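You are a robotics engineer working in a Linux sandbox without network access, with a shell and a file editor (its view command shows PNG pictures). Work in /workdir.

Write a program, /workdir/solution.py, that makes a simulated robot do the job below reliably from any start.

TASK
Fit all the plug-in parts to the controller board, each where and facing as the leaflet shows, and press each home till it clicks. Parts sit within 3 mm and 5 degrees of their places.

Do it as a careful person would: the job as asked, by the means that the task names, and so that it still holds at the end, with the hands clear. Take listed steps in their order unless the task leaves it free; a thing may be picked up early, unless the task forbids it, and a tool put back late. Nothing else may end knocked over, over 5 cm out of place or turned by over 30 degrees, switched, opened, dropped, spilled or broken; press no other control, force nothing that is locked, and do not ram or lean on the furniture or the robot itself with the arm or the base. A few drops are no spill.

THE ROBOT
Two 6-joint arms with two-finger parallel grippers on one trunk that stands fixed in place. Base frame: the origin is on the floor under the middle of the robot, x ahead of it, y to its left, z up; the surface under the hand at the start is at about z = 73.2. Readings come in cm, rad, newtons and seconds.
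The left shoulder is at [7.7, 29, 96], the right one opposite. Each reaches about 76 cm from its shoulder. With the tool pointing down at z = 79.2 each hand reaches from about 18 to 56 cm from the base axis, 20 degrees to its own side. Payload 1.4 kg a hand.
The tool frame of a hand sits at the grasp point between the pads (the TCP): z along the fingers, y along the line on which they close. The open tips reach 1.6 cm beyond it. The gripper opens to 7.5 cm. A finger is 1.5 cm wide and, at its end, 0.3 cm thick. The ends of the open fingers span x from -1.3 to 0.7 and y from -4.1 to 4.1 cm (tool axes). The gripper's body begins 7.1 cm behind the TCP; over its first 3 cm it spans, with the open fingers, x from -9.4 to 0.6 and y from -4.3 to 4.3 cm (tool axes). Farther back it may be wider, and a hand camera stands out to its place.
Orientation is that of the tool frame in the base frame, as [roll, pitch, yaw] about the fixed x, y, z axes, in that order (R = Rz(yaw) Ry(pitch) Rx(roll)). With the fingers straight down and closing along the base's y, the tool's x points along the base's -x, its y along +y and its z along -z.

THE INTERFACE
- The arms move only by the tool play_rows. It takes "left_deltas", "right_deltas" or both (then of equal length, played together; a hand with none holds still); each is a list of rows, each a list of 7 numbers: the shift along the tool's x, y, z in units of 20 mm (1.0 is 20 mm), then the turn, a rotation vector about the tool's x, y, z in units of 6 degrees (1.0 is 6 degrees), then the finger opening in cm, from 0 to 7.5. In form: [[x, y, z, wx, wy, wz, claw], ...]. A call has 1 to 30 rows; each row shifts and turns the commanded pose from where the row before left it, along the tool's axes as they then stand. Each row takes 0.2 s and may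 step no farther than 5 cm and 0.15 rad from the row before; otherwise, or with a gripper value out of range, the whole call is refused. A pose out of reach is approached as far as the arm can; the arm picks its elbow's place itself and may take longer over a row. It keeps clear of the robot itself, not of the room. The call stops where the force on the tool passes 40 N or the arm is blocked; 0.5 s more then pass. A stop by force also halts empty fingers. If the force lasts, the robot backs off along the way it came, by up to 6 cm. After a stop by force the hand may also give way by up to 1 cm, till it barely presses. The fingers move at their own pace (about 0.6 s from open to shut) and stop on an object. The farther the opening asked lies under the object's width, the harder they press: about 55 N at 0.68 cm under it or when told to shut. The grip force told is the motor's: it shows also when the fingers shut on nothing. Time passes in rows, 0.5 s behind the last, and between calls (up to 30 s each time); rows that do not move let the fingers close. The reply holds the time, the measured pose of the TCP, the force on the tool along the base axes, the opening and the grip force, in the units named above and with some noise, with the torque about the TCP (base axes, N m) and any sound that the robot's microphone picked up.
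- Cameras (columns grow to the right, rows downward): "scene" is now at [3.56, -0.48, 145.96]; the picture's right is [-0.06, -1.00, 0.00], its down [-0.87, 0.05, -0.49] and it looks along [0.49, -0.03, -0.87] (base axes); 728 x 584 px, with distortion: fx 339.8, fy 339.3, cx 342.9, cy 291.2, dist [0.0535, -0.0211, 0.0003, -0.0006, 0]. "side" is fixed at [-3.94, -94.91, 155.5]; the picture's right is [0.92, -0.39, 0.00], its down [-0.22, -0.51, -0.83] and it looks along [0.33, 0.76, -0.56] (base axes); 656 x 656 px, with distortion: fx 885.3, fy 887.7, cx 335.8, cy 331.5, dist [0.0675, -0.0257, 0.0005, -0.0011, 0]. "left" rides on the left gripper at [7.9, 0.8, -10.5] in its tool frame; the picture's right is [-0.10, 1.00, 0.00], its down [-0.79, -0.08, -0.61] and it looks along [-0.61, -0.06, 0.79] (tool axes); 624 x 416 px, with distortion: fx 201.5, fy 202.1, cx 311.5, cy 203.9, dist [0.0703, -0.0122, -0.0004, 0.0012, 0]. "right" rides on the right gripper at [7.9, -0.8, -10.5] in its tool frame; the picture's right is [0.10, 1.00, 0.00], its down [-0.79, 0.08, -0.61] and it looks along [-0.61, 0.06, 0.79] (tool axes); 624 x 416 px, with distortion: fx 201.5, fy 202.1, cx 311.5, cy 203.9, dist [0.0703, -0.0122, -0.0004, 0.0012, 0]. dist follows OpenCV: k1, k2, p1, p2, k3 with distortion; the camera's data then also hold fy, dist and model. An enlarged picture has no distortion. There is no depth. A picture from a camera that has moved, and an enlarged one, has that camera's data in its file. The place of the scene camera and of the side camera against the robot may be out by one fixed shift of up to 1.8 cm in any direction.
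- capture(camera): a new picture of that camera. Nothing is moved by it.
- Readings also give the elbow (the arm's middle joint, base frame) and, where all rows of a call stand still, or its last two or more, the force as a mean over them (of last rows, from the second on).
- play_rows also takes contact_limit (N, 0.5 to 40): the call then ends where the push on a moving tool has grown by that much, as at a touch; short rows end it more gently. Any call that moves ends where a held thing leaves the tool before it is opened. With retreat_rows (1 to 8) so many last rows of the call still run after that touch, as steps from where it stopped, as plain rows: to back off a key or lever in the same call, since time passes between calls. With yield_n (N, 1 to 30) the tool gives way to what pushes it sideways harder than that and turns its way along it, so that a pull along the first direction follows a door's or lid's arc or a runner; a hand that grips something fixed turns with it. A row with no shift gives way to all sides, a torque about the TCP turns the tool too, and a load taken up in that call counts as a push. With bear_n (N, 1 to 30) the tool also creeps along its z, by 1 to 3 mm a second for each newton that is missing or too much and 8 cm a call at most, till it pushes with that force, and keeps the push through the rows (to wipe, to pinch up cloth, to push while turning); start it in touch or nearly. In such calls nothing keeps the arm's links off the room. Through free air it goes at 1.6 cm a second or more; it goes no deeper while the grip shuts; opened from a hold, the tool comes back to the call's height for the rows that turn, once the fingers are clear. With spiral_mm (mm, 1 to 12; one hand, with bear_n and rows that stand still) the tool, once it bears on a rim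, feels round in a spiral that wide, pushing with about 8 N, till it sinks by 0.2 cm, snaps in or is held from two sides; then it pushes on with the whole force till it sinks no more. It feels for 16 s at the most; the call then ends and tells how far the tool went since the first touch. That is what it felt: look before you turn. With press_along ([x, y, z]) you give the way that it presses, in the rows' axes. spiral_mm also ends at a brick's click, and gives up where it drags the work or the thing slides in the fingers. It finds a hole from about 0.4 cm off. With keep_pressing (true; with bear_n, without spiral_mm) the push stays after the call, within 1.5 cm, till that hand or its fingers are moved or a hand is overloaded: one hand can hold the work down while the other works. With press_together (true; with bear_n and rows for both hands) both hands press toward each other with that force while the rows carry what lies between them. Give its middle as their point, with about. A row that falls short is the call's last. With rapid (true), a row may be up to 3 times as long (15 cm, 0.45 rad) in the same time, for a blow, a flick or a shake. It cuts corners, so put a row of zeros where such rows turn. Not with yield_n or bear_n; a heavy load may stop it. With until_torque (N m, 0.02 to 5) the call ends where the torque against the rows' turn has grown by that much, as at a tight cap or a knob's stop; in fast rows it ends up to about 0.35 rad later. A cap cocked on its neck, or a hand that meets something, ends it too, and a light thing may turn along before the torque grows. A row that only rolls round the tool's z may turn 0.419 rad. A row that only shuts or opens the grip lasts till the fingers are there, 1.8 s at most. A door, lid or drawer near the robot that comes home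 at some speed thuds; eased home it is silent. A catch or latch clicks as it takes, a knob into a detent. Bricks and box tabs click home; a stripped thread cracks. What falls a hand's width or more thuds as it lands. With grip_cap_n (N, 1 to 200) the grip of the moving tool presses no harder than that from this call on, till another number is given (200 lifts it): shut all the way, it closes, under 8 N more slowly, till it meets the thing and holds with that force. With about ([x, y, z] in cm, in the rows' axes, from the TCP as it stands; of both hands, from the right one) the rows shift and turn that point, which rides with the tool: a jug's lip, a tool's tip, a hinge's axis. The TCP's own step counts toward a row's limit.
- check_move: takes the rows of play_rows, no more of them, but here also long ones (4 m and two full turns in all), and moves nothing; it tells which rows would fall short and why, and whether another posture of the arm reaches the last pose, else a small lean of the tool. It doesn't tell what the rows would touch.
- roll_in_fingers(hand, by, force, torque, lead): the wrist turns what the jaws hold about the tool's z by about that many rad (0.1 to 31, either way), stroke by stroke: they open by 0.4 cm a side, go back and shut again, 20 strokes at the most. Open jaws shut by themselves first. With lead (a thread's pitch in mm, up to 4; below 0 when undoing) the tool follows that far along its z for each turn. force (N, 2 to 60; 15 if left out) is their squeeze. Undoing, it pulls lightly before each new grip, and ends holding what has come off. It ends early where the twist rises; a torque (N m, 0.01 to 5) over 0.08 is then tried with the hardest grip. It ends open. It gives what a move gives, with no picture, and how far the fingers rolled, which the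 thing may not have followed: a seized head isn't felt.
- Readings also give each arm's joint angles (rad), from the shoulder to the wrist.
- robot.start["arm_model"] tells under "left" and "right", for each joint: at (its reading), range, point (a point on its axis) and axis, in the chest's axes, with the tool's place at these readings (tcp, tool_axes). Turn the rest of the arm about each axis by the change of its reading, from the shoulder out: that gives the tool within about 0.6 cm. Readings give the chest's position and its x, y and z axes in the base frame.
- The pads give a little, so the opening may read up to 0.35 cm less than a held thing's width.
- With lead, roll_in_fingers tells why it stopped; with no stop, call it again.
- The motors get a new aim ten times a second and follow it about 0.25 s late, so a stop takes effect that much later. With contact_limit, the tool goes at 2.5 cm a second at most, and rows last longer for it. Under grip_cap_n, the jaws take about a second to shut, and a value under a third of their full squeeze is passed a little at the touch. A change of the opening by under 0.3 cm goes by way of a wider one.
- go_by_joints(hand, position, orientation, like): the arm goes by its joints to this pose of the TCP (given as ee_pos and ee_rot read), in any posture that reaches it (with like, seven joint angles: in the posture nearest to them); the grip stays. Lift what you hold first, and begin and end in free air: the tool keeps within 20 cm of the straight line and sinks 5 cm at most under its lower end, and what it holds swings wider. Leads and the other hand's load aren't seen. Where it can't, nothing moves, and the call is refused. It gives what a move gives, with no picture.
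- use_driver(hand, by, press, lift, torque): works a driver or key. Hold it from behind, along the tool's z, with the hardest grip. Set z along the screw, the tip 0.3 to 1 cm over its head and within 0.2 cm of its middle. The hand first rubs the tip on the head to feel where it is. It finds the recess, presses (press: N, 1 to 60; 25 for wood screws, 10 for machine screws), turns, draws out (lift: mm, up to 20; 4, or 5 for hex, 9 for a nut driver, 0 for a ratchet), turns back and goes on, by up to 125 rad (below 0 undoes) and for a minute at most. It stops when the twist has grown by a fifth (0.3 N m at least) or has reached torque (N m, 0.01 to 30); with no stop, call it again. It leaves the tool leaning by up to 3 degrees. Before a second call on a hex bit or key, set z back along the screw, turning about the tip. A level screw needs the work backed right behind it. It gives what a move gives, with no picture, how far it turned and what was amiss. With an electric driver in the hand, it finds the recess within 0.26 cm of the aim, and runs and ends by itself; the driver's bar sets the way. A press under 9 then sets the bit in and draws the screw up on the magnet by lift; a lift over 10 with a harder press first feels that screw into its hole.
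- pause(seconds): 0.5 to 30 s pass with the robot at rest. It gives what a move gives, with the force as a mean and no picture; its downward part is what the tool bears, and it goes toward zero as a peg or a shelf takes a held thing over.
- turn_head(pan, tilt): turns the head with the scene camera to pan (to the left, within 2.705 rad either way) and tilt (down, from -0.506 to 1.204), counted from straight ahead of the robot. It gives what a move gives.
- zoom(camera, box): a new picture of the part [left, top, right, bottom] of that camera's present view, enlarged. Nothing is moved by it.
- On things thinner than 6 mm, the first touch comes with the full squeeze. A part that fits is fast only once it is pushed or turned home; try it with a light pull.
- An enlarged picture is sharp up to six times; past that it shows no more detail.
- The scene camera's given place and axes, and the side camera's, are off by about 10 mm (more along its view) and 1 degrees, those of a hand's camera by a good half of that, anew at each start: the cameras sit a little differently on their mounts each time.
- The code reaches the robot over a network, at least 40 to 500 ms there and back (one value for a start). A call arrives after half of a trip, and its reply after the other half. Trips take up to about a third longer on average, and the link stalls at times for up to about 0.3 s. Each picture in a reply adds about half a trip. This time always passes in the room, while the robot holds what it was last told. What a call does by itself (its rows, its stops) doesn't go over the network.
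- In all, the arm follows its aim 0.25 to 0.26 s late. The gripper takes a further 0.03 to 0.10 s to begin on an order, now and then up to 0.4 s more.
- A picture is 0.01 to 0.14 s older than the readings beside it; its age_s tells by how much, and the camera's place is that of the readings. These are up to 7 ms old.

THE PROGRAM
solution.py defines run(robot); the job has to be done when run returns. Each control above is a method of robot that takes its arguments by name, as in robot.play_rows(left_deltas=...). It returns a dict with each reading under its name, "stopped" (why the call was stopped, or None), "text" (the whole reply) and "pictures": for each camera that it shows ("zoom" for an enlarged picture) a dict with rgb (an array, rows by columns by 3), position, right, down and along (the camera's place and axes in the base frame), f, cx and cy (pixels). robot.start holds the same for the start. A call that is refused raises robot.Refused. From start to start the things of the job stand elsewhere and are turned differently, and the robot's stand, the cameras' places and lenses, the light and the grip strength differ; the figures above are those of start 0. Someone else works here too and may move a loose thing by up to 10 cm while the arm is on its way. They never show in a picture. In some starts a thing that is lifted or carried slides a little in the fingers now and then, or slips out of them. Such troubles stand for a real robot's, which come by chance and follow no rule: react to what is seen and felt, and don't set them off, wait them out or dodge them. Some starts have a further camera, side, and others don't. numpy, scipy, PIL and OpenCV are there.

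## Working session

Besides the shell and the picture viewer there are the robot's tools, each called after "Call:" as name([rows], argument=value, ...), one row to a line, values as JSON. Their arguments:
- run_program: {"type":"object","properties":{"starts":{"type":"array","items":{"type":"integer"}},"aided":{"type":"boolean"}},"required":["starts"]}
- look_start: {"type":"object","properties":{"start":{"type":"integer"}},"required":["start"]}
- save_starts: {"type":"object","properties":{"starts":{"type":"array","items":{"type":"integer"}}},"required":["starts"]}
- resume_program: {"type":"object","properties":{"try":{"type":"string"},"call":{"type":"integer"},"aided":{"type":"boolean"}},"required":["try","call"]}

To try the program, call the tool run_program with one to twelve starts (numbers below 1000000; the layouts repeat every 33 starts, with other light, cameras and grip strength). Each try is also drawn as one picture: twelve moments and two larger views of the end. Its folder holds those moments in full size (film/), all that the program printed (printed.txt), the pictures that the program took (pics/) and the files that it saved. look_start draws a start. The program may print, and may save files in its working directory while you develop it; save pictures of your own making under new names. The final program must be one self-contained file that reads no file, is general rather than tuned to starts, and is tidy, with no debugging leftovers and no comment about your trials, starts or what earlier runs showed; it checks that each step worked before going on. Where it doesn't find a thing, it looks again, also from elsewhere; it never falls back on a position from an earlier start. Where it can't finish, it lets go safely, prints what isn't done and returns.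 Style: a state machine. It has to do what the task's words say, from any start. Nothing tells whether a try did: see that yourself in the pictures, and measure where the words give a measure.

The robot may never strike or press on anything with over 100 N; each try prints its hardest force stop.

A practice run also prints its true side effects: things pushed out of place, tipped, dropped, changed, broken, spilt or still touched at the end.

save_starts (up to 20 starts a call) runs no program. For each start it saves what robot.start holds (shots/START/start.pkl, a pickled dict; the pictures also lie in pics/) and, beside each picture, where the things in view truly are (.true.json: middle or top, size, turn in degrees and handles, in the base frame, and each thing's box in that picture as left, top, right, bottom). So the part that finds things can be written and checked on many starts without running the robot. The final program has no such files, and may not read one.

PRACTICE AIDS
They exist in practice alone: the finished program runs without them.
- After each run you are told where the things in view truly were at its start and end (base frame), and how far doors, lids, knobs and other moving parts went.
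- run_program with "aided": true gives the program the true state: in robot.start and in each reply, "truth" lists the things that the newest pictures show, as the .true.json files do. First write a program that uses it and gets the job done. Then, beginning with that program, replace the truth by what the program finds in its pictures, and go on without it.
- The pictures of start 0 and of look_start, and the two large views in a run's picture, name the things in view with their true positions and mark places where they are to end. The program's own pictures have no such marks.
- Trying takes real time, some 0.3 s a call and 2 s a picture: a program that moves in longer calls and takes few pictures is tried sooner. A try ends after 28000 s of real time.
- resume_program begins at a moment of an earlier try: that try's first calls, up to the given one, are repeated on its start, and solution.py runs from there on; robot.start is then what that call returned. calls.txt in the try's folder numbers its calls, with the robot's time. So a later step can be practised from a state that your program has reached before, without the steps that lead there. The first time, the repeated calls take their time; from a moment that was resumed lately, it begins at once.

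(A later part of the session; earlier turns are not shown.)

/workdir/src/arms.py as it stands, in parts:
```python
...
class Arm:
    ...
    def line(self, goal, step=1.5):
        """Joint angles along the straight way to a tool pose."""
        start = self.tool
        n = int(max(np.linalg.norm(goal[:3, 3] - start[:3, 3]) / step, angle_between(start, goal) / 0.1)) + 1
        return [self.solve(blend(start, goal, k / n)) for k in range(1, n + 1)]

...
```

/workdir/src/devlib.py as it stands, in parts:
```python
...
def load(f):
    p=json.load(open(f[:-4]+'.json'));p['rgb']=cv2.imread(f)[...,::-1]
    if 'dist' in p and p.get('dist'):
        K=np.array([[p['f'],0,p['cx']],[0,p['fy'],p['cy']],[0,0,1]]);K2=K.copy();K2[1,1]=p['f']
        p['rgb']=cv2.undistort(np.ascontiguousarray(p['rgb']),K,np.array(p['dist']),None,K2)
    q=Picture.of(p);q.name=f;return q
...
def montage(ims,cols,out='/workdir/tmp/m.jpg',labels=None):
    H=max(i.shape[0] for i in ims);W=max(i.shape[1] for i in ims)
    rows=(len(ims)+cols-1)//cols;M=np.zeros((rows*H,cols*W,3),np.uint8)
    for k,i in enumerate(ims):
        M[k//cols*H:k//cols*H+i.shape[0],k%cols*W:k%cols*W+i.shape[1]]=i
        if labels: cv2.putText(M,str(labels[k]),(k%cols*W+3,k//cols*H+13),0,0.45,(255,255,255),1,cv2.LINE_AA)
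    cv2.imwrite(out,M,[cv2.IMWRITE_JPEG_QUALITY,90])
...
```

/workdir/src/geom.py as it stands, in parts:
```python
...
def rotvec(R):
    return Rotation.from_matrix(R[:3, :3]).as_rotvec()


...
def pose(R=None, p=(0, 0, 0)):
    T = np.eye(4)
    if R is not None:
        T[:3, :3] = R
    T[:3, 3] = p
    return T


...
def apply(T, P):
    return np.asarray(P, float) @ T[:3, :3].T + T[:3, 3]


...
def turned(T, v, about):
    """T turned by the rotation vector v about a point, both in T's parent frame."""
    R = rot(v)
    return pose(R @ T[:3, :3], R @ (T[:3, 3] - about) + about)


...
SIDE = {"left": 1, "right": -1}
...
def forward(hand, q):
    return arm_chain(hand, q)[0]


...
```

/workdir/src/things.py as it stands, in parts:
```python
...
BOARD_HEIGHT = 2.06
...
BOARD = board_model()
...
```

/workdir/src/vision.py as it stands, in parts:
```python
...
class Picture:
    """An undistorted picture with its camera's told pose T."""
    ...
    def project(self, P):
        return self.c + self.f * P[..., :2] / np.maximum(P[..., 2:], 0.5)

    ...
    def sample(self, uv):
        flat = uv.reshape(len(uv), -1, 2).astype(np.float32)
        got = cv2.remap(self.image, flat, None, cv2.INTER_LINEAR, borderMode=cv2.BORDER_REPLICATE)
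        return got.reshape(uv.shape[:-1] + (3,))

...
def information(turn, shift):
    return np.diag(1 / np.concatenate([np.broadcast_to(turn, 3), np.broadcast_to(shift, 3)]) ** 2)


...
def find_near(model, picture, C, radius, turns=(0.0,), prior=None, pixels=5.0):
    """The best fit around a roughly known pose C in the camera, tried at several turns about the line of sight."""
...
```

View /workdir/tmp/m.jpg

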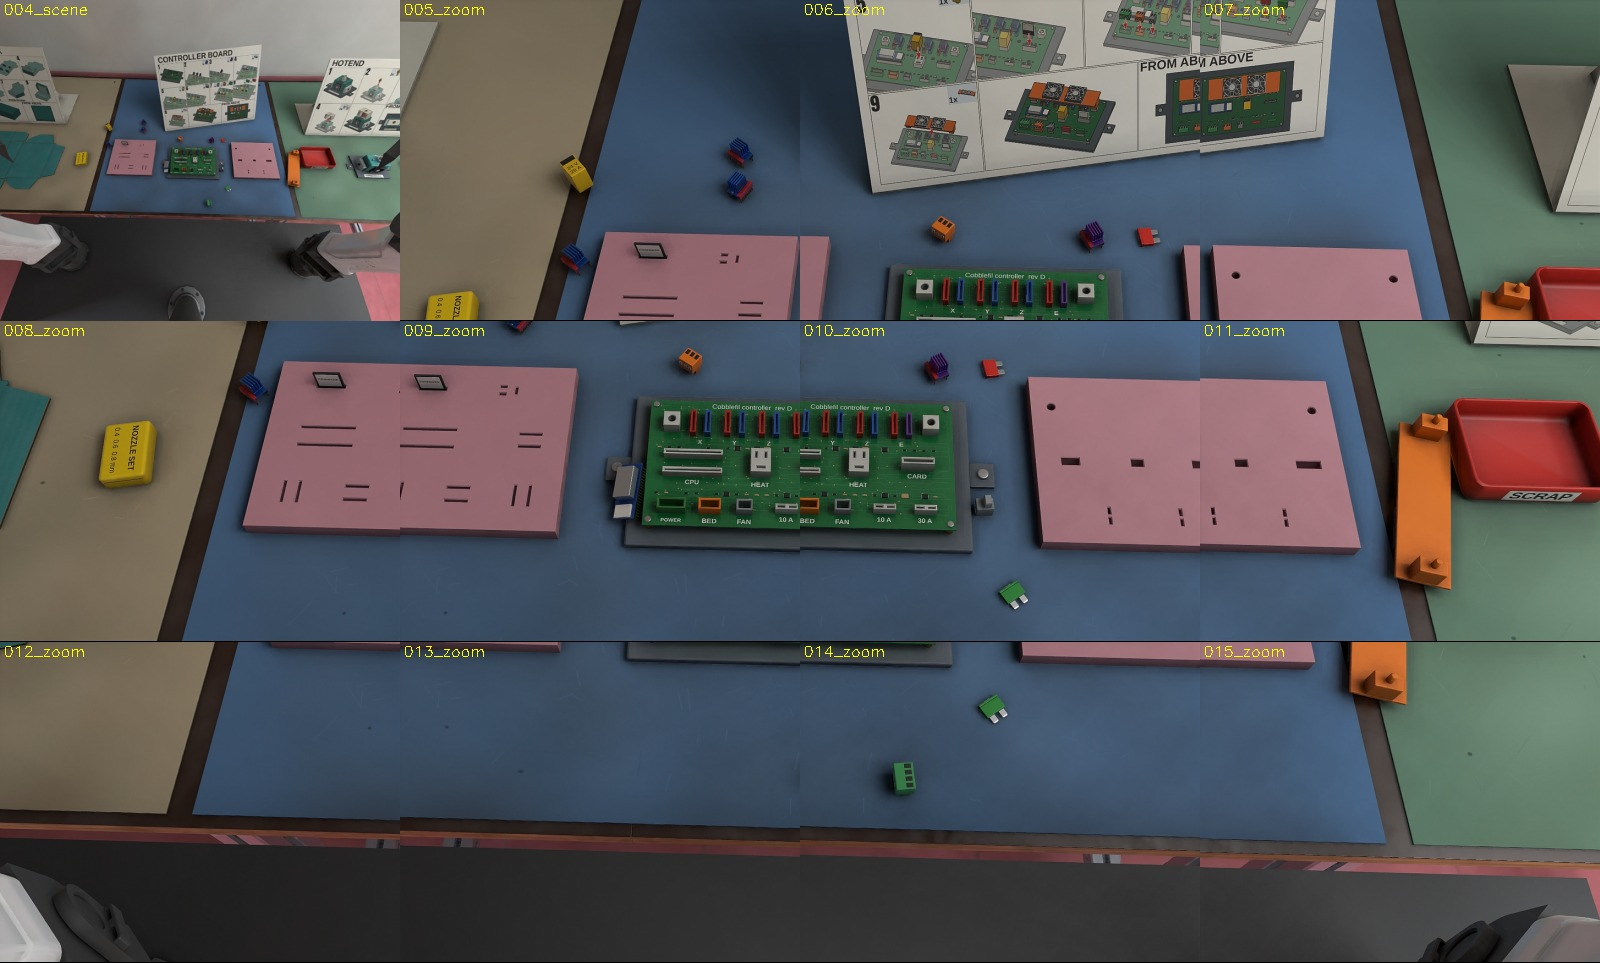

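```bash
cd /workdir; python3 - <<'E'
import json,glob
for f in sorted(glob.glob('runs/006_start13/pics/0[01][4-9]_*.json'))[:7]:
    d=json.load(open(f));print(f[-14:],{k:(v if not isinstance(v,list) else [round(x,3) for x in v]) for k,v in d.items() if k in('f','cx','cy','along','position','box','age_s')})
c=json.load(open('runs/006_start13/pics/004_scene.json'))
import numpy as np
w=728*c['f']/1750;h=584*c['f']/1750
for p in ([64,34,74],[64,-2,74],[43,37,74]):
    d=np.array(p)-c['position']; z=d@c['along'];u,v=c['cx']+c['f']*(d@c['right'])/z, c['cy']+c['f']*(d@c['down'])/z
    b=[int(u-w/2),int(v-h/2),int(u+w/2),int(v+h/2)];s=728/(b[2]-b[0]);print(b,c['f']*s,(c['cx']-b[0])*s,(c['cy']-b[1])*s)
E
```

```text
004_scene.json {'position': [3.69, -0.01, 146.07], 'along': [0.498, -0.001, -0.867], 'f': 368.1, 'cx': 342.9, 'cy': 291.2, 'age_s': 0.046}
/005_zoom.json {'position': [3.69, -0.01, 146.07], 'along': [0.498, -0.001, -0.867], 'f': 1749.9, 'cx': 1003.4, 'cy': 601.0, 'age_s': 0.045}
/006_zoom.json {'position': [3.69, -0.01, 146.07], 'along': [0.498, -0.001, -0.867], 'f': 1746.4, 'cx': 332.6, 'cy': 601.0, 'age_s': 0.024}
/007_zoom.json {'position': [3.69, -0.01, 146.07], 'along': [0.498, -0.001, -0.867], 'f': 1749.9, 'cx': -342.3, 'cy': 601.0, 'age_s': 0.036}
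/008_zoom.json {'position': [3.69, -0.01, 146.07], 'along': [0.498, -0.001, -0.867], 'f': 1759.4, 'cx': 1149.1, 'cy': 253.4, 'age_s': 0.025}
/009_zoom.json {'position': [3.69, -0.01, 146.07], 'along': [0.498, -0.001, -0.867], 'f': 1739.4, 'cx': 600.2, 'cy': 256.0, 'age_s': 0.038}
/014_zoom.json {'position': [3.69, -0.01, 146.07], 'along': [0.498, -0.001, -0.867], 'f': 1751.1, 'cx': 11.8, 'cy': -122.0, 'age_s': 0.034}
[130, 164, 283, 287] 1751.4823529411765 1013.0143790849672 605.2392156862744
[273, 164, 426, 287] 1751.4823529411765 332.59607843137246 605.2392156862744
[99, 238, 253, 360] 1740.109090909091 1152.9818181818182 251.49090909090904
```

```bash
cd /workdir; cat > solution.py <<'E'
import sys;sys.path.insert(0,'/workdir/src')
from geom import *
def run(robot):
    for hand in SIDE:
        T=forward(hand,[-0.8,-0.1,1.75,1.25,0,0])
        robot.go_by_joints(hand=hand,position=list(T[:3,3]),orientation=list(Rotation.from_matrix(T[:3,:3]).as_euler('xyz')))
    robot.turn_head(pan=0,tilt=1.05)
    c=robot.capture(camera='scene')['pictures']['scene']
    half=np.array(c['rgb'].shape[1::-1])/1650/2
    for v,us in ((-.135,(-.57,-.16,.25,.66)),(.2,(-.6,-.19,.22,.63))):
        for u in us:
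            m=np.array([u,v]);box=np.concatenate([m-half,m+half])*c['f']+[c['cx'],c['cy']]*2
            robot.zoom(camera='scene',box=box.round().astype(int).tolist())
E
```

```text
(no output)
```

Call:
run_program(starts=[1,3,4,5,6,7,8,9,10,11])

```text
start 1: the program ran to its end; ended at 11 s after 12 calls; force stops 0; side effects: none; picture: runs/022_start1/film.png
truly, at the start (base frame, cm): stepper driver middle [32.1, 16.9, 74.3], turned 168.0 degrees; stepper driver middle [33.3, 4.9, 74.3], turned 102.0 degrees; stepper driver middle [45.3, -11.2, 75.3], turned 81.0 degrees; stepper driver middle [36.8, -14.2, 74.3], turned -96.0 degrees; processor module middle [38.9, -6.9, 75.0], turned -26.0 degrees; relay middle [61.5, 14.5, 74.0], turned 158.0 degrees; memory card middle [54.8, 23.0, 75.0], turned -90.0 degrees; terminal plug middle [37.6, -43.7, 73.8], turned -180.0 degrees; terminal plug middle [36.7, -31.2, 74.2], turned -39.0 degrees; terminal plug middle [32.3, -10.3, 74.2], turned 24.0 degrees; flat fuse middle [30.5, -23.8, 73.4], turned 38.0 degrees; flat fuse middle [32.3, -17.1, 73.4], turned 53.0 degrees; fan bridge middle [54.1, -31.0, 75.8], turned -90.0 degrees; nozzle pack middle [47.5, 39.5, 74.1], turned -170.0 degrees
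truly, at the end (base frame, cm): stepper driver middle [32.1, 16.9, 74.3], turned 168.0 degrees; stepper driver middle [33.3, 4.9, 74.3], turned 102.0 degrees; stepper driver middle [45.3, -11.2, 75.3], turned 81.0 degrees; stepper driver middle [36.8, -14.2, 74.3], turned -96.0 degrees; processor module middle [38.9, -6.9, 75.0], turned -26.0 degrees; relay middle [61.5, 14.5, 74.0], turned 158.0 degrees; memory card middle [54.8, 23.0, 75.0], turned -90.0 degrees; terminal plug middle [37.6, -43.7, 73.8], turned -180.0 degrees; terminal plug middle [36.7, -31.2, 74.2], turned -39.0 degrees; terminal plug middle [32.3, -10.3, 74.2], turned 24.0 degrees; flat fuse middle [30.5, -23.8, 73.4], turned 38.0 degrees; flat fuse middle [32.3, -17.1, 73.4], turned 53.0 degrees; fan bridge middle [54.1, -31.0, 75.8], turned -90.0 degrees; teal spares box right lid wing middle [36.8, 59.5, 73.3], turned to 0.0 degrees (shut 90.0, open 0.0); teal spares box right back ear middle [35.7, 69.2, 73.3], turned to 0.0 degrees (shut 90.0, open 0.0); teal spares box lid flap middle [47.0, 51.0, 73.3], turned to 0.0 degrees (shut 90.0, open 0.0)
truly, parts that move: teal spares box right lid wing turns from 90 (shut) to 0 (open) degrees: 0 at the start, 0 to 0 on the way, 0 at the end; teal spares box lid flap turns from 90 (shut) to 0 (open) degrees: 0 at the start, 0 to 0 on the way, 0 at the end; teal spares box right back ear turns from 90 (shut) to 0 (open) degrees: 0 at the start, 0 to 0 on the way, 0 at the end

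start 3: the program ran to its end; ended at 8 s after 12 calls; force stops 0; side effects: none; picture: runs/022_start3/film.png
truly, at the start (base frame, cm): stepper driver middle [30.2, -4.4, 74.3], turned 18.0 degrees; stepper driver middle [62.0, 19.0, 74.3], turned 68.0 degrees; stepper driver middle [43.6, -1.2, 75.3], turned 16.0 degrees; stepper driver middle [56.6, 0.6, 74.0], turned 162.0 degrees; processor module middle [37.9, 29.8, 74.1], turned -112.0 degrees; relay middle [57.9, 6.6, 74.9], turned -4.0 degrees; memory card middle [54.8, 23.0, 75.0], turned -90.0 degrees; terminal plug middle [33.0, -24.2, 74.2], turned -87.0 degrees; terminal plug middle [58.5, -33.5, 74.2], turned 53.0 degrees; terminal plug middle [63.9, -37.7, 74.2], turned 72.0 degrees; flat fuse middle [29.6, -38.7, 73.4], turned -51.0 degrees; flat fuse middle [38.3, -2.9, 73.4], turned 122.0 degrees; fan bridge middle [51.3, -15.8, 74.9], turned 34.0 degrees; nozzle pack middle [47.5, 39.5, 74.1], turned -170.0 degrees
truly, at the end (base frame, cm): stepper driver middle [30.2, -4.4, 74.3], turned 18.0 degrees; stepper driver middle [62.0, 19.0, 74.3], turned 68.0 degrees; stepper driver middle [43.6, -1.2, 75.3], turned 16.0 degrees; stepper driver middle [56.6, 0.6, 74.0], turned 162.0 degrees; processor module middle [37.9, 29.8, 74.1], turned -112.0 degrees; relay middle [57.9, 6.6, 74.9], turned -4.0 degrees; memory card middle [54.8, 23.0, 75.0], turned -90.0 degrees; terminal plug middle [33.0, -24.2, 74.2], turned -87.0 degrees; terminal plug middle [58.5, -33.5, 74.2], turned 53.0 degrees; terminal plug middle [63.9, -37.7, 74.2], turned 72.0 degrees; flat fuse middle [29.6, -38.7, 73.4], turned -51.0 degrees; flat fuse middle [38.3, -2.9, 73.4], turned 122.0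 degrees; fan bridge middle [51.3, -15.8, 74.9], turned 34.0 degrees; teal spares box right lid wing middle [36.8, 59.5, 73.3], turned to 0.0 degrees (shut 90.0, open 0.0); teal spares box lid flap middle [47.0, 51.0, 73.3], turned to 0.0 degrees (shut 90.0, open 0.0); nozzle pack middle [47.5, 39.5, 74.1], turned -170.0 degrees
truly, parts that move: teal spares box right lid wing turns from 90 (shut) to 0 (open) degrees: 0 at the start, 0 to 0 on the way, 0 at the end; teal spares box lid flap turns from 90 (shut) to 0 (open) degrees: 0 at the start, 0 to 0 on the way, 0 at the end

start 4: the program ran to its end; ended at 6 s after 12 calls; force stops 0; side effects: none; picture: runs/022_start4/film.png
truly, at the start (base frame, cm): stepper driver middle [35.3, 1.3, 74.3], turned 40.0 degrees; stepper driver middle [59.6, 2.6, 74.3], turned 129.0 degrees; stepper driver middle [37.9, 33.2, 74.2], turned -120.0 degrees; stepper driver middle [41.9, -2.4, 75.3], turned -96.0 degrees; processor module middle [64.4, 33.2, 74.1], turned 89.0 degrees; relay middle [39.3, 12.8, 74.0], turned -121.0 degrees; memory card middle [54.8, 28.0, 75.0], turned -90.0 degrees; terminal plug middle [56.8, -8.8, 74.2], turned -63.0 degrees; terminal plug middle [33.5, -7.3, 74.2], turned -19.0 degrees; terminal plug middle [41.6, -14.7, 74.2], turned -61.0 degrees; flat fuse middle [34.1, -18.7, 73.4], turned 24.0 degrees; flat fuse middle [54.5, 5.8, 74.2], turned -77.0 degrees; fan bridge middle [57.5, -21.9, 75.2], turned 100.0 degrees; nozzle pack middle [47.5, 44.5, 74.1], turned -170.0 degrees; scrap tray middle [50.5, -51.0, 74.6], turned -90.0 degrees; controller board leaflet middle [74.4, -3.8, 86.5], turned -96.0 degrees
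truly, at the end (base frame, cm): stepper driver middle [35.3, 1.3, 74.3], turned 40.0 degrees; stepper driver middle [59.6, 2.6, 74.3], turned 129.0 degrees; stepper driver middle [37.9, 33.2, 74.2], turned -120.0 degrees; stepper driver middle [41.9, -2.4, 75.3], turned -96.0 degrees; processor module middle [64.4, 33.2, 74.1], turned 89.0 degrees; relay middle [39.3, 12.8, 74.0], turned -121.0 degrees; memory card middle [54.8, 28.0, 75.0], turned -90.0 degrees; terminal plug middle [56.8, -8.8, 74.2], turned -63.0 degrees; terminal plug middle [33.5, -7.3, 74.2], turned -19.0 degrees; terminal plug middle [41.6, -14.7, 74.2], turned -61.0 degrees; flat fuse middle [34.1, -18.7, 73.4], turned 24.0 degrees; flat fuse middle [54.5, 5.8, 74.2], turned -77.0 degrees; fan bridge middle [57.5, -21.9, 75.2], turned 100.0 degrees; teal spares box right lid wing middle [36.8, 64.5, 73.3], turned to 0.0 degrees (shut 90.0, open 0.0); nozzle pack middle [47.5, 44.5, 74.1], turned -170.0 degrees; teal spares box lid flap middle [47.0, 56.0, 73.3], turned to 0.0 degrees (shut 90.0, open 0.0)
truly, parts that move: teal spares box right lid wing turns from 90 (shut) to 0 (open) degrees: 0 at the start, 0 to 0 on the way, 0 at the end; teal spares box lid flap turns from 90 (shut) to 0 (open) degrees: 0 at the start, 0 to 0 on the way, 0 at the end

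start 5: the program ran to its end; ended at 5 s after 12 calls; force stops 0; side effects: none; picture: runs/022_start5/film.png
truly, at the start (base frame, cm): stepper driver middle [34.6, 2.2, 75.3], turned -91.0 degrees; stepper driver middle [49.8, -10.5, 74.3], turned 44.0 degrees; stepper driver middle [26.0, -6.2, 74.3], turned 37.0 degrees; stepper driver middle [34.9, -10.9, 75.1], turned -37.0 degrees; processor module middle [44.7, 12.6, 74.1], turned 13.0 degrees; relay middle [50.0, 3.0, 74.9], turned -114.0 degrees; memory card middle [44.8, 28.0, 75.0], turned -90.0 degrees; terminal plug middle [22.6, 4.3, 74.2], turned -160.0 degrees; terminal plug middle [21.8, -31.0, 74.2], turned 152.0 degrees; terminal plug middle [25.6, -16.4, 74.2], turned -18.0 degrees; flat fuse middle [52.0, -30.7, 73.4], turned -35.0 degrees; flat fuse middle [19.5, -19.4, 73.4], turned -28.0 degrees; fan bridge middle [44.1, -26.0, 75.8], turned -90.0 degrees; controller board leaflet middle [66.7, 2.4, 86.5], turned -80.0 degrees; nozzle pack middle [37.5, 44.5, 74.1], turned -170.0 degrees
truly, at the end (base frame, cm): stepper driver middle [34.6, 2.2, 75.3], turned -91.0 degrees; stepper driver middle [49.8, -10.5, 74.3], turned 44.0 degrees; stepper driver middle [26.0, -6.2, 74.3], turned 37.0 degrees; stepper driver middle [34.9, -10.9, 75.1], turned -37.0 degrees; processor module middle [44.7, 12.6, 74.1], turned 13.0 degrees; relay middle [50.0, 3.0, 74.9], turned -114.0 degrees; memory card middle [44.8, 28.0, 75.0], turned -90.0 degrees; terminal plug middle [22.6, 4.3, 74.2], turned -160.0 degrees; terminal plug middle [21.8, -31.0, 74.2], turned 152.0 degrees; terminal plug middle [25.6, -16.4, 74.2], turned -18.0 degrees; flat fuse middle [52.0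, -30.7, 73.4], turned -35.0 degrees; flat fuse middle [19.5, -19.4, 73.4], turned -28.0 degrees; fan bridge middle [44.1, -26.0, 75.8], turned -90.0 degrees; nozzle pack middle [37.5, 44.5, 74.1], turned -170.0 degrees; scrap tray middle [40.5, -51.0, 74.6], turned -90.0 degrees; teal spares box lid flap middle [37.0, 56.0, 73.3], turned to 0.0 degrees (shut 90.0, open 0.0)
truly, parts that move: teal spares box lid flap turns from 90 (shut) to 0 (open) degrees: 0 at the start, 0 to 0 on the way, 0 at the end; teal spares box lid turns from 90 (shut) to 0 (open) degrees: -0 at the start, -0 to -0 on the way, -0 at the end

start 6: the program ran to its end; ended at 7 s after 12 calls; force stops 0; side effects: none; picture: runs/022_start6/film.png
truly, at the start (base frame, cm): stepper driver middle [32.0, 28.2, 74.3], turned 0.0 degrees; stepper driver middle [36.3, 3.0, 75.4], turned 59.0 degrees; stepper driver middle [30.7, -11.4, 74.3], turned -107.0 degrees; stepper driver middle [57.4, -8.5, 74.3], turned -8.0 degrees; processor module middle [53.5, -3.0, 74.1], turned -163.0 degrees; relay middle [23.9, 22.6, 74.9], turned -13.0 degrees; memory card middle [49.8, 23.0, 75.0], turned -90.0 degrees; terminal plug middle [60.2, -36.5, 74.2], turned 114.0 degrees; terminal plug middle [55.0, -17.3, 74.2], turned 14.0 degrees; terminal plug middle [27.7, -35.4, 74.2], turned -6.0 degrees; flat fuse middle [39.9, -41.6, 73.4], turned -94.0 degrees; flat fuse middle [42.6, 3.7, 74.2], turned 2.0 degrees; fan bridge middle [49.1, -31.0, 75.8], turned -90.0 degrees; nozzle pack middle [42.5, 39.5, 74.1], turned -170.0 degrees; controller board leaflet middle [70.9, -5.6, 86.5], turned -88.0 degrees; scrap tray middle [45.5, -56.0, 74.6], turned -90.0 degrees
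truly, at the end (base frame, cm): stepper driver middle [32.0, 28.2, 74.3], turned 0.0 degrees; stepper driver middle [36.3, 3.0, 75.4], turned 59.0 degrees; stepper driver middle [30.7, -11.4, 74.3], turned -107.0 degrees; stepper driver middle [57.4, -8.5, 74.3], turned -8.0 degrees; processor module middle [53.5, -3.0, 74.1], turned -163.0 degrees; relay middle [23.9, 22.6, 74.9], turned -13.0 degrees; memory card middle [49.8, 23.0, 75.0], turned -90.0 degrees; terminal plug middle [60.2, -36.5, 74.2], turned 114.0 degrees; terminal plug middle [55.0, -17.3, 74.2], turned 14.0 degrees; terminal plug middle [27.7, -35.4, 74.2], turned -6.0 degrees; flat fuse middle [39.9, -41.6, 73.4], turned -94.0 degrees; flat fuse middle [42.6, 3.7, 74.2], turned 2.0 degrees; fan bridge middle [49.1, -31.0, 75.8], turned -90.0 degrees; teal spares box right lid wing middle [31.8, 59.5, 73.3], turned to 0.0 degrees (shut 90.0, open 0.0); teal spares box lid flap middle [42.0, 51.0, 73.3], turned to 0.0 degrees (shut 90.0, open 0.0); nozzle pack middle [42.5, 39.5, 74.1], turned -170.0 degrees
truly, parts that move: teal spares box right lid wing turns from 90 (shut) to 0 (open) degrees: 0 at the start, 0 to 0 on the way, 0 at the end; teal spares box lid flap turns from 90 (shut) to 0 (open) degrees: 0 at the start, 0 to 0 on the way, 0 at the end

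start 7: the program ran to its end; ended at 8 s after 12 calls; force stops 0; side effects: none; picture: runs/022_start7/film.png
truly, at the start (base frame, cm): stepper driver middle [40.7, 12.1, 75.3], turned 166.0 degrees; stepper driver middle [31.2, 19.5, 74.3], turned -58.0 degrees; stepper driver middle [38.8, 5.5, 75.3], turned -6.0 degrees; stepper driver middle [27.0, 29.7, 74.3], turned 79.0 degrees; processor module middle [25.3, 35.4, 74.1], turned -50.0 degrees; relay middle [30.0, 8.6, 74.9], turned -70.0 degrees; memory card middle [49.8, 33.0, 75.0], turned -90.0 degrees; terminal plug middle [25.5, -6.5, 74.2], turned 127.0 degrees; terminal plug middle [53.2, -17.2, 74.2], turned -175.0 degrees; terminal plug middle [56.1, -33.7, 74.0], turned 99.0 degrees; flat fuse middle [58.1, -28.0, 73.4], turned 162.0 degrees; flat fuse middle [26.8, -1.4, 73.4], turned 167.0 degrees; fan bridge middle [49.4, -7.2, 75.5], turned 177.0 degrees; scrap tray middle [45.5, -46.0, 74.6], turned -90.0 degrees; nozzle pack middle [42.5, 49.5, 74.1], turned -170.0 degrees; controller board leaflet middle [72.0, -0.8, 86.5], turned -77.0 degrees
truly, at the end (base frame, cm): stepper driver middle [40.7, 12.1, 75.3], turned 166.0 degrees; stepper driver middle [31.2, 19.5, 74.3], turned -58.0 degrees; stepper driver middle [38.8, 5.5, 75.3], turned -6.0 degrees; stepper driver middle [27.0, 29.7, 74.3], turned 79.0 degrees; processor module middle [25.3, 35.4, 74.1], turned -50.0 degrees; relay middle [30.0, 8.6, 74.9], turned -70.0 degrees; memory card middle [49.8, 33.0, 75.0], turned -90.0 degrees; terminal plug middle [25.5, -6.5, 74.2], turned 127.0 degrees; terminal plug middle [53.2, -17.2, 74.2], turned -175.0 degrees; terminal plug middle [56.1, -33.7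, 74.0], turned 99.0 degrees; flat fuse middle [58.1, -28.0, 73.4], turned 162.0 degrees; flat fuse middle [26.8, -1.4, 73.4], turned 167.0 degrees; fan bridge middle [49.4, -7.2, 75.5], turned 177.0 degrees; nozzle pack middle [42.5, 49.5, 74.1], turned -170.0 degrees; scrap tray middle [45.5, -46.0, 74.6], turned -90.0 degrees; teal spares box lid flap middle [42.0, 61.0, 73.3], turned to 0.0 degrees (shut 90.0, open 0.0)
truly, parts that move: teal spares box lid flap turns from 90 (shut) to 0 (open) degrees: 0 at the start, 0 to 0 on the way, 0 at the end

start 8: the program ran to its end; ended at 5 s after 12 calls; force stops 0; side effects: none; picture: runs/022_start8/film.png
truly, at the start (base frame, cm): stepper driver middle [33.5, 11.9, 74.3], turned -43.0 degrees; stepper driver middle [55.6, 1.4, 74.3], turned -151.0 degrees; stepper driver middle [46.1, 8.5, 75.3], turned -145.0 degrees; stepper driver middle [38.6, 3.8, 75.3], turned 14.0 degrees; processor module middle [28.0, 11.5, 74.1], turned -177.0 degrees; relay middle [55.1, -10.6, 74.9], turned -26.0 degrees; memory card middle [49.8, 28.0, 75.0], turned -90.0 degrees; terminal plug middle [64.1, -25.0, 74.2], turned 3.0 degrees; terminal plug middle [45.6, -35.9, 74.2], turned 10.0 degrees; terminal plug middle [55.4, -5.8, 74.2], turned 92.0 degrees; flat fuse middle [34.0, -24.4, 73.4], turned -25.0 degrees; flat fuse middle [28.6, -14.6, 73.4], turned -78.0 degrees; fan bridge middle [49.1, -26.0, 75.8], turned -90.0 degrees; nozzle pack middle [42.5, 44.5, 74.1], turned -170.0 degrees; controller board leaflet middle [70.4, 0.8, 86.5], turned -96.0 degrees; scrap tray middle [45.5, -51.0, 74.6], turned -90.0 degrees
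truly, at the end (base frame, cm): stepper driver middle [33.5, 11.9, 74.3], turned -43.0 degrees; stepper driver middle [55.6, 1.4, 74.3], turned -151.0 degrees; stepper driver middle [46.1, 8.5, 75.3], turned -145.0 degrees; stepper driver middle [38.6, 3.8, 75.3], turned 14.0 degrees; processor module middle [28.0, 11.5, 74.1], turned -177.0 degrees; relay middle [55.1, -10.6, 74.9], turned -26.0 degrees; memory card middle [49.8, 28.0, 75.0], turned -90.0 degrees; terminal plug middle [64.1, -25.0, 74.2], turned 3.0 degrees; terminal plug middle [45.6, -35.9, 74.2], turned 10.0 degrees; terminal plug middle [55.4, -5.8, 74.2], turned 92.0 degrees; flat fuse middle [34.0, -24.4, 73.4], turned -25.0 degrees; flat fuse middle [28.6, -14.6, 73.4], turned -78.0 degrees; fan bridge middle [49.1, -26.0, 75.8], turned -90.0 degrees; nozzle pack middle [42.5, 44.5, 74.1], turned -170.0 degrees; teal spares box right lid wing middle [31.8, 64.5, 73.3], turned to 0.0 degrees (shut 90.0, open 0.0); teal spares box lid flap middle [42.0, 56.0, 73.3], turned to 0.0 degrees (shut 90.0, open 0.0)
truly, parts that move: teal spares box right lid wing turns from 90 (shut) to 0 (open) degrees: 0 at the start, 0 to 0 on the way, 0 at the end; teal spares box lid flap turns from 90 (shut) to 0 (open) degrees: 0 at the start, 0 to 0 on the way, 0 at the end

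start 9: the program ran to its end; ended at 7 s after 12 calls; force stops 0; side effects: none; picture: runs/022_start9/film.png
truly, at the start (base frame, cm): stepper driver middle [55.1, 24.5, 74.0], turned 31.0 degrees; stepper driver middle [41.2, -19.2, 74.3], turned 155.0 degrees; stepper driver middle [38.8, -15.7, 74.0], turned 166.0 degrees; stepper driver middle [36.7, -7.6, 74.3], turned -63.0 degrees; processor module middle [39.5, 16.5, 74.1], turned -71.0 degrees; relay middle [61.3, -10.1, 74.9], turned 13.0 degrees; memory card middle [59.8, 18.0, 75.0], turned -90.0 degrees; terminal plug middle [44.3, -33.8, 74.2], turned -59.0 degrees; terminal plug middle [35.2, -39.1, 74.2], turned -6.0 degrees; terminal plug middle [35.6, -44.1, 74.2], turned -166.0 degrees; flat fuse middle [39.7, -28.3, 73.4], turned 72.0 degrees; flat fuse middle [40.4, -3.2, 73.4], turned -82.0 degrees; fan bridge middle [59.1, -36.0, 75.8], turned -90.0 degrees; nozzle pack middle [52.5, 34.5, 74.1], turned -170.0 degrees
truly, at the end (base frame, cm): stepper driver middle [55.1, 24.5, 74.0], turned 31.0 degrees; stepper driver middle [41.2, -19.2, 74.3], turned 155.0 degrees; stepper driver middle [38.8, -15.7, 74.0], turned 166.0 degrees; stepper driver middle [36.7, -7.6, 74.3], turned -63.0 degrees; processor module middle [39.5, 16.5, 74.1], turned -71.0 degrees; relay middle [61.3, -10.1, 74.9], turned 13.0 degrees; memory card middle [59.8, 18.0, 75.0], turned -90.0 degrees; terminal plug middle [44.3, -33.8, 74.2], turned -59.0 degrees; terminal plug middle [35.2, -39.1, 74.2], turned -6.0 degrees; terminal plug middle [35.6, -44.1, 74.2], turned -166.0 degrees; flat fuse middle [39.7, -28.3, 73.4], turned 72.0 degrees; flat fuse middle [40.4, -3.2, 73.4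], turned -82.0 degrees; fan bridge middle [59.1, -36.0, 75.8], turned -90.0 degrees; teal spares box right lid wing middle [41.8, 54.5, 73.3], turned to 0.0 degrees (shut 90.0, open 0.0); teal spares box right back ear middle [40.7, 64.2, 73.3], turned to 0.0 degrees (shut 90.0, open 0.0); teal spares box lid flap middle [52.0, 46.0, 73.3], turned to 0.0 degrees (shut 90.0, open 0.0)
truly, parts that move: teal spares box right lid wing turns from 90 (shut) to 0 (open) degrees: 0 at the start, 0 to 0 on the way, 0 at the end; teal spares box right back ear turns from 90 (shut) to 0 (open) degrees: 0 at the start, 0 to 0 on the way, 0 at the end; teal spares box lid flap turns from 90 (shut) to 0 (open) degrees: 0 at the start, 0 to 0 on the way, 0 at the end

start 10: the program ran to its end; ended at 5 s after 12 calls; force stops 0; side effects: none; picture: runs/022_start10/film.png
truly, at the start (base frame, cm): stepper driver middle [21.6, 23.8, 74.3], turned -166.0 degrees; stepper driver middle [50.5, 29.9, 74.3], turned -111.0 degrees; stepper driver middle [48.8, -6.9, 74.3], turned 118.0 degrees; stepper driver middle [35.5, -16.3, 75.1], turned 142.0 degrees; processor module middle [24.2, 11.9, 74.1], turned 67.0 degrees; relay middle [57.9, 18.6, 74.9], turned 12.0 degrees; memory card middle [44.8, 23.0, 75.0], turned -90.0 degrees; terminal plug middle [29.4, -45.9, 74.3], turned 103.0 degrees; terminal plug middle [50.3, -19.3, 74.2], turned 40.0 degrees; terminal plug middle [34.6, -43.0, 74.2], turned -111.0 degrees; flat fuse middle [51.7, -11.2, 73.4], turned -92.0 degrees; flat fuse middle [29.4, -26.8, 73.4], turned -125.0 degrees; fan bridge middle [22.4, -15.9, 75.2], turned -69.0 degrees; controller board leaflet middle [65.2, -6.4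, 86.5], turned -86.0 degrees; nozzle pack middle [37.5, 39.5, 74.1], turned -170.0 degrees; scrap tray middle [40.5, -56.0, 74.6], turned -90.0 degrees
truly, at the end (base frame, cm): stepper driver middle [21.6, 23.8, 74.3], turned -166.0 degrees; stepper driver middle [50.5, 29.9, 74.3], turned -111.0 degrees; stepper driver middle [48.8, -6.9, 74.3], turned 118.0 degrees; stepper driver middle [35.5, -16.3, 75.1], turned 142.0 degrees; processor module middle [24.2, 11.9, 74.1], turned 67.0 degrees; relay middle [57.9, 18.6, 74.9], turned 12.0 degrees; memory card middle [44.8, 23.0, 75.0], turned -90.0 degrees; terminal plug middle [29.4, -45.9, 74.3], turned 103.0 degrees; terminal plug middle [50.3, -19.3, 74.2], turned 40.0 degrees; terminal plug middle [34.6, -43.0, 74.2], turned -111.0 degrees; flat fuse middle [51.7, -11.2, 73.4], turned -92.0 degrees; flat fuse middle [29.4, -26.8, 73.4], turned -125.0 degrees; fan bridge middle [22.4, -15.9, 75.2], turned -69.0 degrees; teal spares box right lid wing middle [26.8, 59.5, 73.3], turned to 0.0 degrees (shut 90.0, open 0.0); teal spares box lid flap middle [37.0, 51.0, 73.3], turned to 0.0 degrees (shut 90.0, open 0.0); nozzle pack middle [37.5, 39.5, 74.1], turned -170.0 degrees
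truly, parts that move: teal spares box right lid wing turns from 90 (shut) to 0 (open) degrees: 0 at the start, 0 to 0 on the way, 0 at the end; teal spares box lid flap turns from 90 (shut) to 0 (open) degrees: 0 at the start, 0 to 0 on the way, 0 at the end

start 11: the program ran to its end; ended at 12 s after 12 calls; force stops 0; side effects: none; picture: runs/022_start11/film.png
truly, at the start (base frame, cm): stepper driver middle [43.4, 13.7, 74.0], turned -42.0 degrees; stepper driver middle [58.2, 8.0, 74.3], turned -47.0 degrees; stepper driver middle [38.6, 13.1, 74.3], turned 83.0 degrees; stepper driver middle [57.2, -13.1, 74.3], turned 11.0 degrees; processor module middle [32.9, 34.8, 74.1], turned 101.0 degrees; relay middle [59.7, -0.6, 74.9], turned -176.0 degrees; memory card middle [54.8, 28.0, 75.0], turned -90.0 degrees; terminal plug middle [58.6, -24.6, 74.2], turned 131.0 degrees; terminal plug middle [35.2, 4.2, 74.2], turned -93.0 degrees; terminal plug middle [34.6, -13.9, 74.2], turned 177.0 degrees; flat fuse middle [58.3, -7.4, 73.4], turned -69.0 degrees; flat fuse middle [35.8, -34.1, 74.1], turned -1.0 degrees; fan bridge middle [47.4, 0.3, 76.0], turned 180.0 degrees; nozzle pack middle [47.5, 44.5, 74.1], turned -170.0 degrees; teal spares box lid flap middle [47.0, 56.0, 73.3], turned to 0.0 degrees (shut 90.0, open 0.0); controller board leaflet middle [75.5, 7.1, 86.5], turned -100.0 degrees
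truly, at the end (base frame, cm): stepper driver middle [43.4, 13.7, 74.0], turned -42.0 degrees; stepper driver middle [58.2, 8.0, 74.3], turned -47.0 degrees; stepper driver middle [38.6, 13.1, 74.3], turned 83.0 degrees; stepper driver middle [57.2, -13.1, 74.3], turned 11.0 degrees; processor module middle [32.9, 34.8, 74.1], turned 101.0 degrees; relay middle [59.7, -0.6, 74.9], turned -176.0 degrees; memory card middle [54.8, 28.0, 75.0], turned -90.0 degrees; terminal plug middle [58.6, -24.6, 74.2], turned 131.0 degrees; terminal plug middle [35.2, 4.2, 74.2], turned -93.0 degrees; terminal plug middle [34.6, -13.9, 74.2], turned 177.0 degrees; flat fuse middle [58.3, -7.4, 73.4], turned -69.0 degrees; flat fuse middle [35.8, -34.1, 74.1], turned -1.0 degrees; fan bridge middle [47.4, 0.3, 76.0], turned 180.0 degrees; teal spares box right lid wing middle [36.8, 64.5, 73.3], turned to 0.0 degrees (shut 90.0, open 0.0); nozzle pack middle [47.5, 44.5, 74.1], turned -170.0 degrees; teal spares box lid flap middle [47.0, 56.0, 73.3], turned to 0.0 degrees (shut 90.0, open 0.0)
truly, parts that move: teal spares box lid flap turns from 90 (shut) to 0 (open) degrees: 0 at the start, 0 to 0 on the way, 0 at the end; teal spares box right lid wing turns from 90 (shut) to 0 (open) degrees: 0 at the start, 0 to 0 on the way, 0 at the end
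```

```bash
cd /workdir
cat > src/scene.py <<'E'
from arms import *

# ---------------------------------------------------------------- the bench as the head's camera shows it

TABLE_GUESS = 73.2
SURVEY_F = 1650.0


def stitch(tiles):
    """One picture from enlarged pictures that share a camera pose."""
    spans = np.array([[-t.c / t.f, (t.size - 1 - t.c) / t.f] for t in tiles]) * SURVEY_F
    centre = -np.floor(spans[:, 0].min(0))
    width, height = (np.ceil(spans[:, 1].max(0)) + centre + 1).astype(int)
    rgb = np.zeros((height, width, 3), np.uint8)
    for t in tiles:
        s = SURVEY_F / t.f
        M = np.column_stack([s * np.eye(2), centre - s * t.c])
        seen = cv2.warpAffine(np.ones(t.rgb.shape[:2], np.uint8), M, (width, height), flags=cv2.INTER_NEAREST) > 0
        rgb[seen] = cv2.warpAffine(t.rgb, M, (width, height), flags=cv2.INTER_CUBIC, borderMode=cv2.BORDER_REPLICATE)[seen]
    return Picture(rgb, SURVEY_F, *centre, tiles[0].T)


def from_above(picture, camera, z, low, high, cell):
    """The picture laid onto the level plane z: rows go along the base's x, columns along its y."""
    x, y = np.meshgrid(*(np.arange(a, b, cell) + cell / 2 for a, b in zip(low, high)), indexing="ij")
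    return picture.sample(picture.project(apply(inv(camera), np.stack([x, y, np.full_like(x, z)], -1))))


def find_board(picture):
    """The board's fitted pose in the camera's frame."""
    low, cell, z = np.array([15.0, -45.0]), 0.3, TABLE_GUESS + BOARD_HEIGHT
    rgb = from_above(picture, picture.T, z, low, (70, 45), cell)
    green = ((rgb[..., 1] > 1.6 * rgb[..., 0]) & (rgb[..., 1] > 1.25 * rgb[..., 2])).astype(np.float32)
    x, y = np.meshgrid(*[np.arange(-45, 46) * cell] * 2, indexing="ij")
    found = []
    for yaw in np.radians(np.arange(-180, 0, 4)):
        beyond = np.maximum(np.abs(x * math.cos(yaw) + y * math.sin(yaw)) - 9, np.abs(y * math.cos(yaw) - x * math.sin(yaw)) - 6.1)
        shape = np.where(beyond < -1.2, 0.4, np.where(beyond < 0, 1.0, -1.0 * (beyond < 1.5)))
        score = cv2.filter2D(green, -1, shape.astype(np.float32), borderType=cv2.BORDER_CONSTANT)
        found.append((score.max(), yaw, low + cell * (np.array(np.unravel_index(score.argmax(), score.shape)) + 0.5)))
    _, yaw, middle = max(found, key=lambda f: f[0])
    tries = [find_near(BOARD, picture, inv(picture.T) @ pose(rz(yaw + turn), (*middle, z)), 24, (-0.04, 0, 0.04),
                       information(0.03, 2.0), 4.0) for turn in (0, math.pi)]
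    return max(tries, key=lambda f: f.support)
E
cat > src/devs.py <<'E'
from devlib import *
from scene import *
def survey_dir(s):
    return sorted(glob.glob(f'/workdir/runs/006_start{s}')+glob.glob(f'/workdir/runs/022_start{s}'))[0]
LAY=[0,1,2,3,4,5,6,7,8,9,10,11,13,17]
def mosaic(s): return stitch([load(f) for f in sorted(glob.glob(survey_dir(s)+'/pics/*zoom.png'))])
def truth(s): return json.load(open(f'/workdir/shots/{s%33}/pics/000_scene.true.json'))['things']
E
cat > tmp/d1.py <<'E'
import sys,time;sys.path.insert(0,'/workdir/src')
from devs import *
for s in LAY:
    t=time.time();p=mosaic(s);t1=time.time();f=find_board(p);B=p.T@f.T
    def col(P): return np.median(p.sample(p.project(apply(f.T,np.array(P,float)))[None])[0],0).round()
    print(s,'%.1f %.1f'%(t1-t,time.time()-t1),round(f.support,2),B[:3,3].round(1),np.degrees(rotvec(B@pose(rz(np.pi/2)))).round(1),'pcb',col([(x,y,0) for x in np.arange(-8,8,.5) for y in(-2.8,1.6,-5.9)]),'foam',col([(x,y,-.56) for x in(-25,-22,-19,19,22,25) for y in(-4,0,4)]),'mat',col([(x,y,-2.06) for x in np.arange(-15,15,3) for y in(-12,-14)]),'white',col([(x+dx,3.62+dy,1.16) for x in(-7,7) for dx in(-.5,.5) for dy in(-.5,.5)]))
E
python3 tmp/d1.py
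```

```text
0 2.0 1.5 0.85 [48.5 -0.4 74.2] [ 0.4 -0.5  0.5] pcb [ 54. 119.  77.] foam [211. 157. 175.] mat [ 90. 117. 155.] white [222. 224. 224.]
1 1.2 1.1 0.82 [44.6 -5.  74.8] [ 1.1  0.2 -0.2] pcb [ 35. 101.  55.] foam [177. 128. 133.] mat [ 81. 105. 129.] white [183. 180. 168.]
2 1.5 1.4 0.84 [37.1  5.6 75.2] [ 0.5 -1.   0.2] pcb [31. 95. 53.] foam [159. 117. 130.] mat [ 70.  93. 123.] white [176. 177. 176.]
3 1.1 1.2 0.79 [46.6 -6.9 76.4] [0.2 0.  0.4] pcb [ 46. 123.  70.] foam [209. 155. 164.] mat [ 99. 132. 164.] white [217. 218. 209.]
4 1.4 1.5 0.83 [45.6 -0.4 78. ] [ 0.6 -0.4  1.5] pcb [ 35. 116.  66.] foam [195. 149. 163.] mat [ 93. 127. 162.] white [199. 205. 204.]
5 1.5 1.5 0.87 [37.8 -0.9 74.8] [-0.1 -0.7  0.2] pcb [ 59. 111.  71.] foam [194. 138. 146.] mat [ 80. 102. 126.] white [198. 193. 183.]
6 1.4 1.4 0.83 [41.8 -4.1 75.1] [ 0.7 -0.3  0.9] pcb [ 54. 103.  60.] foam [186. 125. 126.] mat [ 83. 101. 121.] white [189. 175. 158.]
7 1.4 1.7 0.78 [42.1  4.2 75.4] [-0.2 -1.1  0.6] pcb [37. 81. 45.] foam [163. 105. 109.] mat [68. 80. 97.] white [171. 155. 142.]
8 1.5 1.7 0.85 [41.3 -0.4 74.7] [ 0.2 -0.4  0.8] pcb [ 39. 101.  62.] foam [163. 125. 138.] mat [ 70.  99. 133.] white [173. 182. 180.]
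9 1.5 1.4 0.78 [ 53.2 -10.1  75.1] [ 0.6 -0.1  1.5] pcb [ 48. 114.  71.] foam [193. 143. 160.] mat [ 84. 111. 149.] white [206. 208. 208.]
10 1.5 1.6 0.85 [35.7 -4.9 77.5] [ 0.5 -1.   0.1] pcb [ 49. 119.  69.] foam [208. 151. 159.] mat [ 89. 115. 143.] white [211. 207. 198.]
11 1.3 1.6 0.68 [48.2  0.8 75.1] [-0.1 -0.7  0.4] pcb [ 44. 107.  56.] foam [210. 147. 147.] mat [ 95. 116. 138.] white [214. 203. 183.]
13 1.5 1.2 0.81 [44.7 -1.9 74.5] [ 0.2 -0.6 -1.6] pcb [35. 80. 47.] foam [148. 103. 110.] mat [ 60.  78. 100.] white [152. 150. 142.]
17 1.5 1.4 0.78 [ 42.4 -13.2  75.5] [-0.9  0.3 -0.8] pcb [ 59. 114.  74.] foam [196. 144. 154.] mat [ 77. 102. 129.] white [196. 196. 189.]
```

```bash
cd /workdir; cat >> src/devs.py <<'E'
def prepared(s):
    fn=f'/workdir/tmp/sv{s}.pkl'
    if not os.path.exists(fn):
        p=mosaic(s);f=find_board(p);pickle.dump((p.rgb,p.f,p.c,p.T,f.T),open(fn,'wb'))
    rgb,f,c,T,C=pickle.load(open(fn,'rb'))
    card=[t for t in truth(s) if t['name']=='memory card'][0]['centre']
    B=pose(rz(-np.pi/2),[card[0]-7.3,card[1]-28.0,75.26])
    return Picture(rgb,f,*c,T),C,B
E
cat > tmp/d2.py <<'E'
import sys,time;sys.path.insert(0,'/workdir/src')
from devs import *
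ims=[]
for s in (11,3):
    p,C,B=prepared(s);cam=B@inv(C);c=B[:2,3]
    im=from_above(p,cam,73.2,c-(32,62),c+(33,62),.08)[::-1,::-1,::-1].clip(0,255).astype(np.uint8).copy()
    for y in range(-60,61,10): cv2.putText(im,str(-y),(int((62-y)/.08)-8,12),0,.4,(0,255,255));cv2.line(im,(int((62-y)/.08),14),(int((62-y)/.08),24),(0,255,255))
    for x in range(-30,31,10): cv2.putText(im,str(x),(12,int((33-x)/.08)+4),0,.4,(0,255,255));cv2.line(im,(0,int((33-x)/.08)),(10,int((33-x)/.08)),(0,255,255))
    ims.append(im[:750])
montage(ims,1)
E
python3 tmp/d2.py && echo ok
```

```text
ok
```

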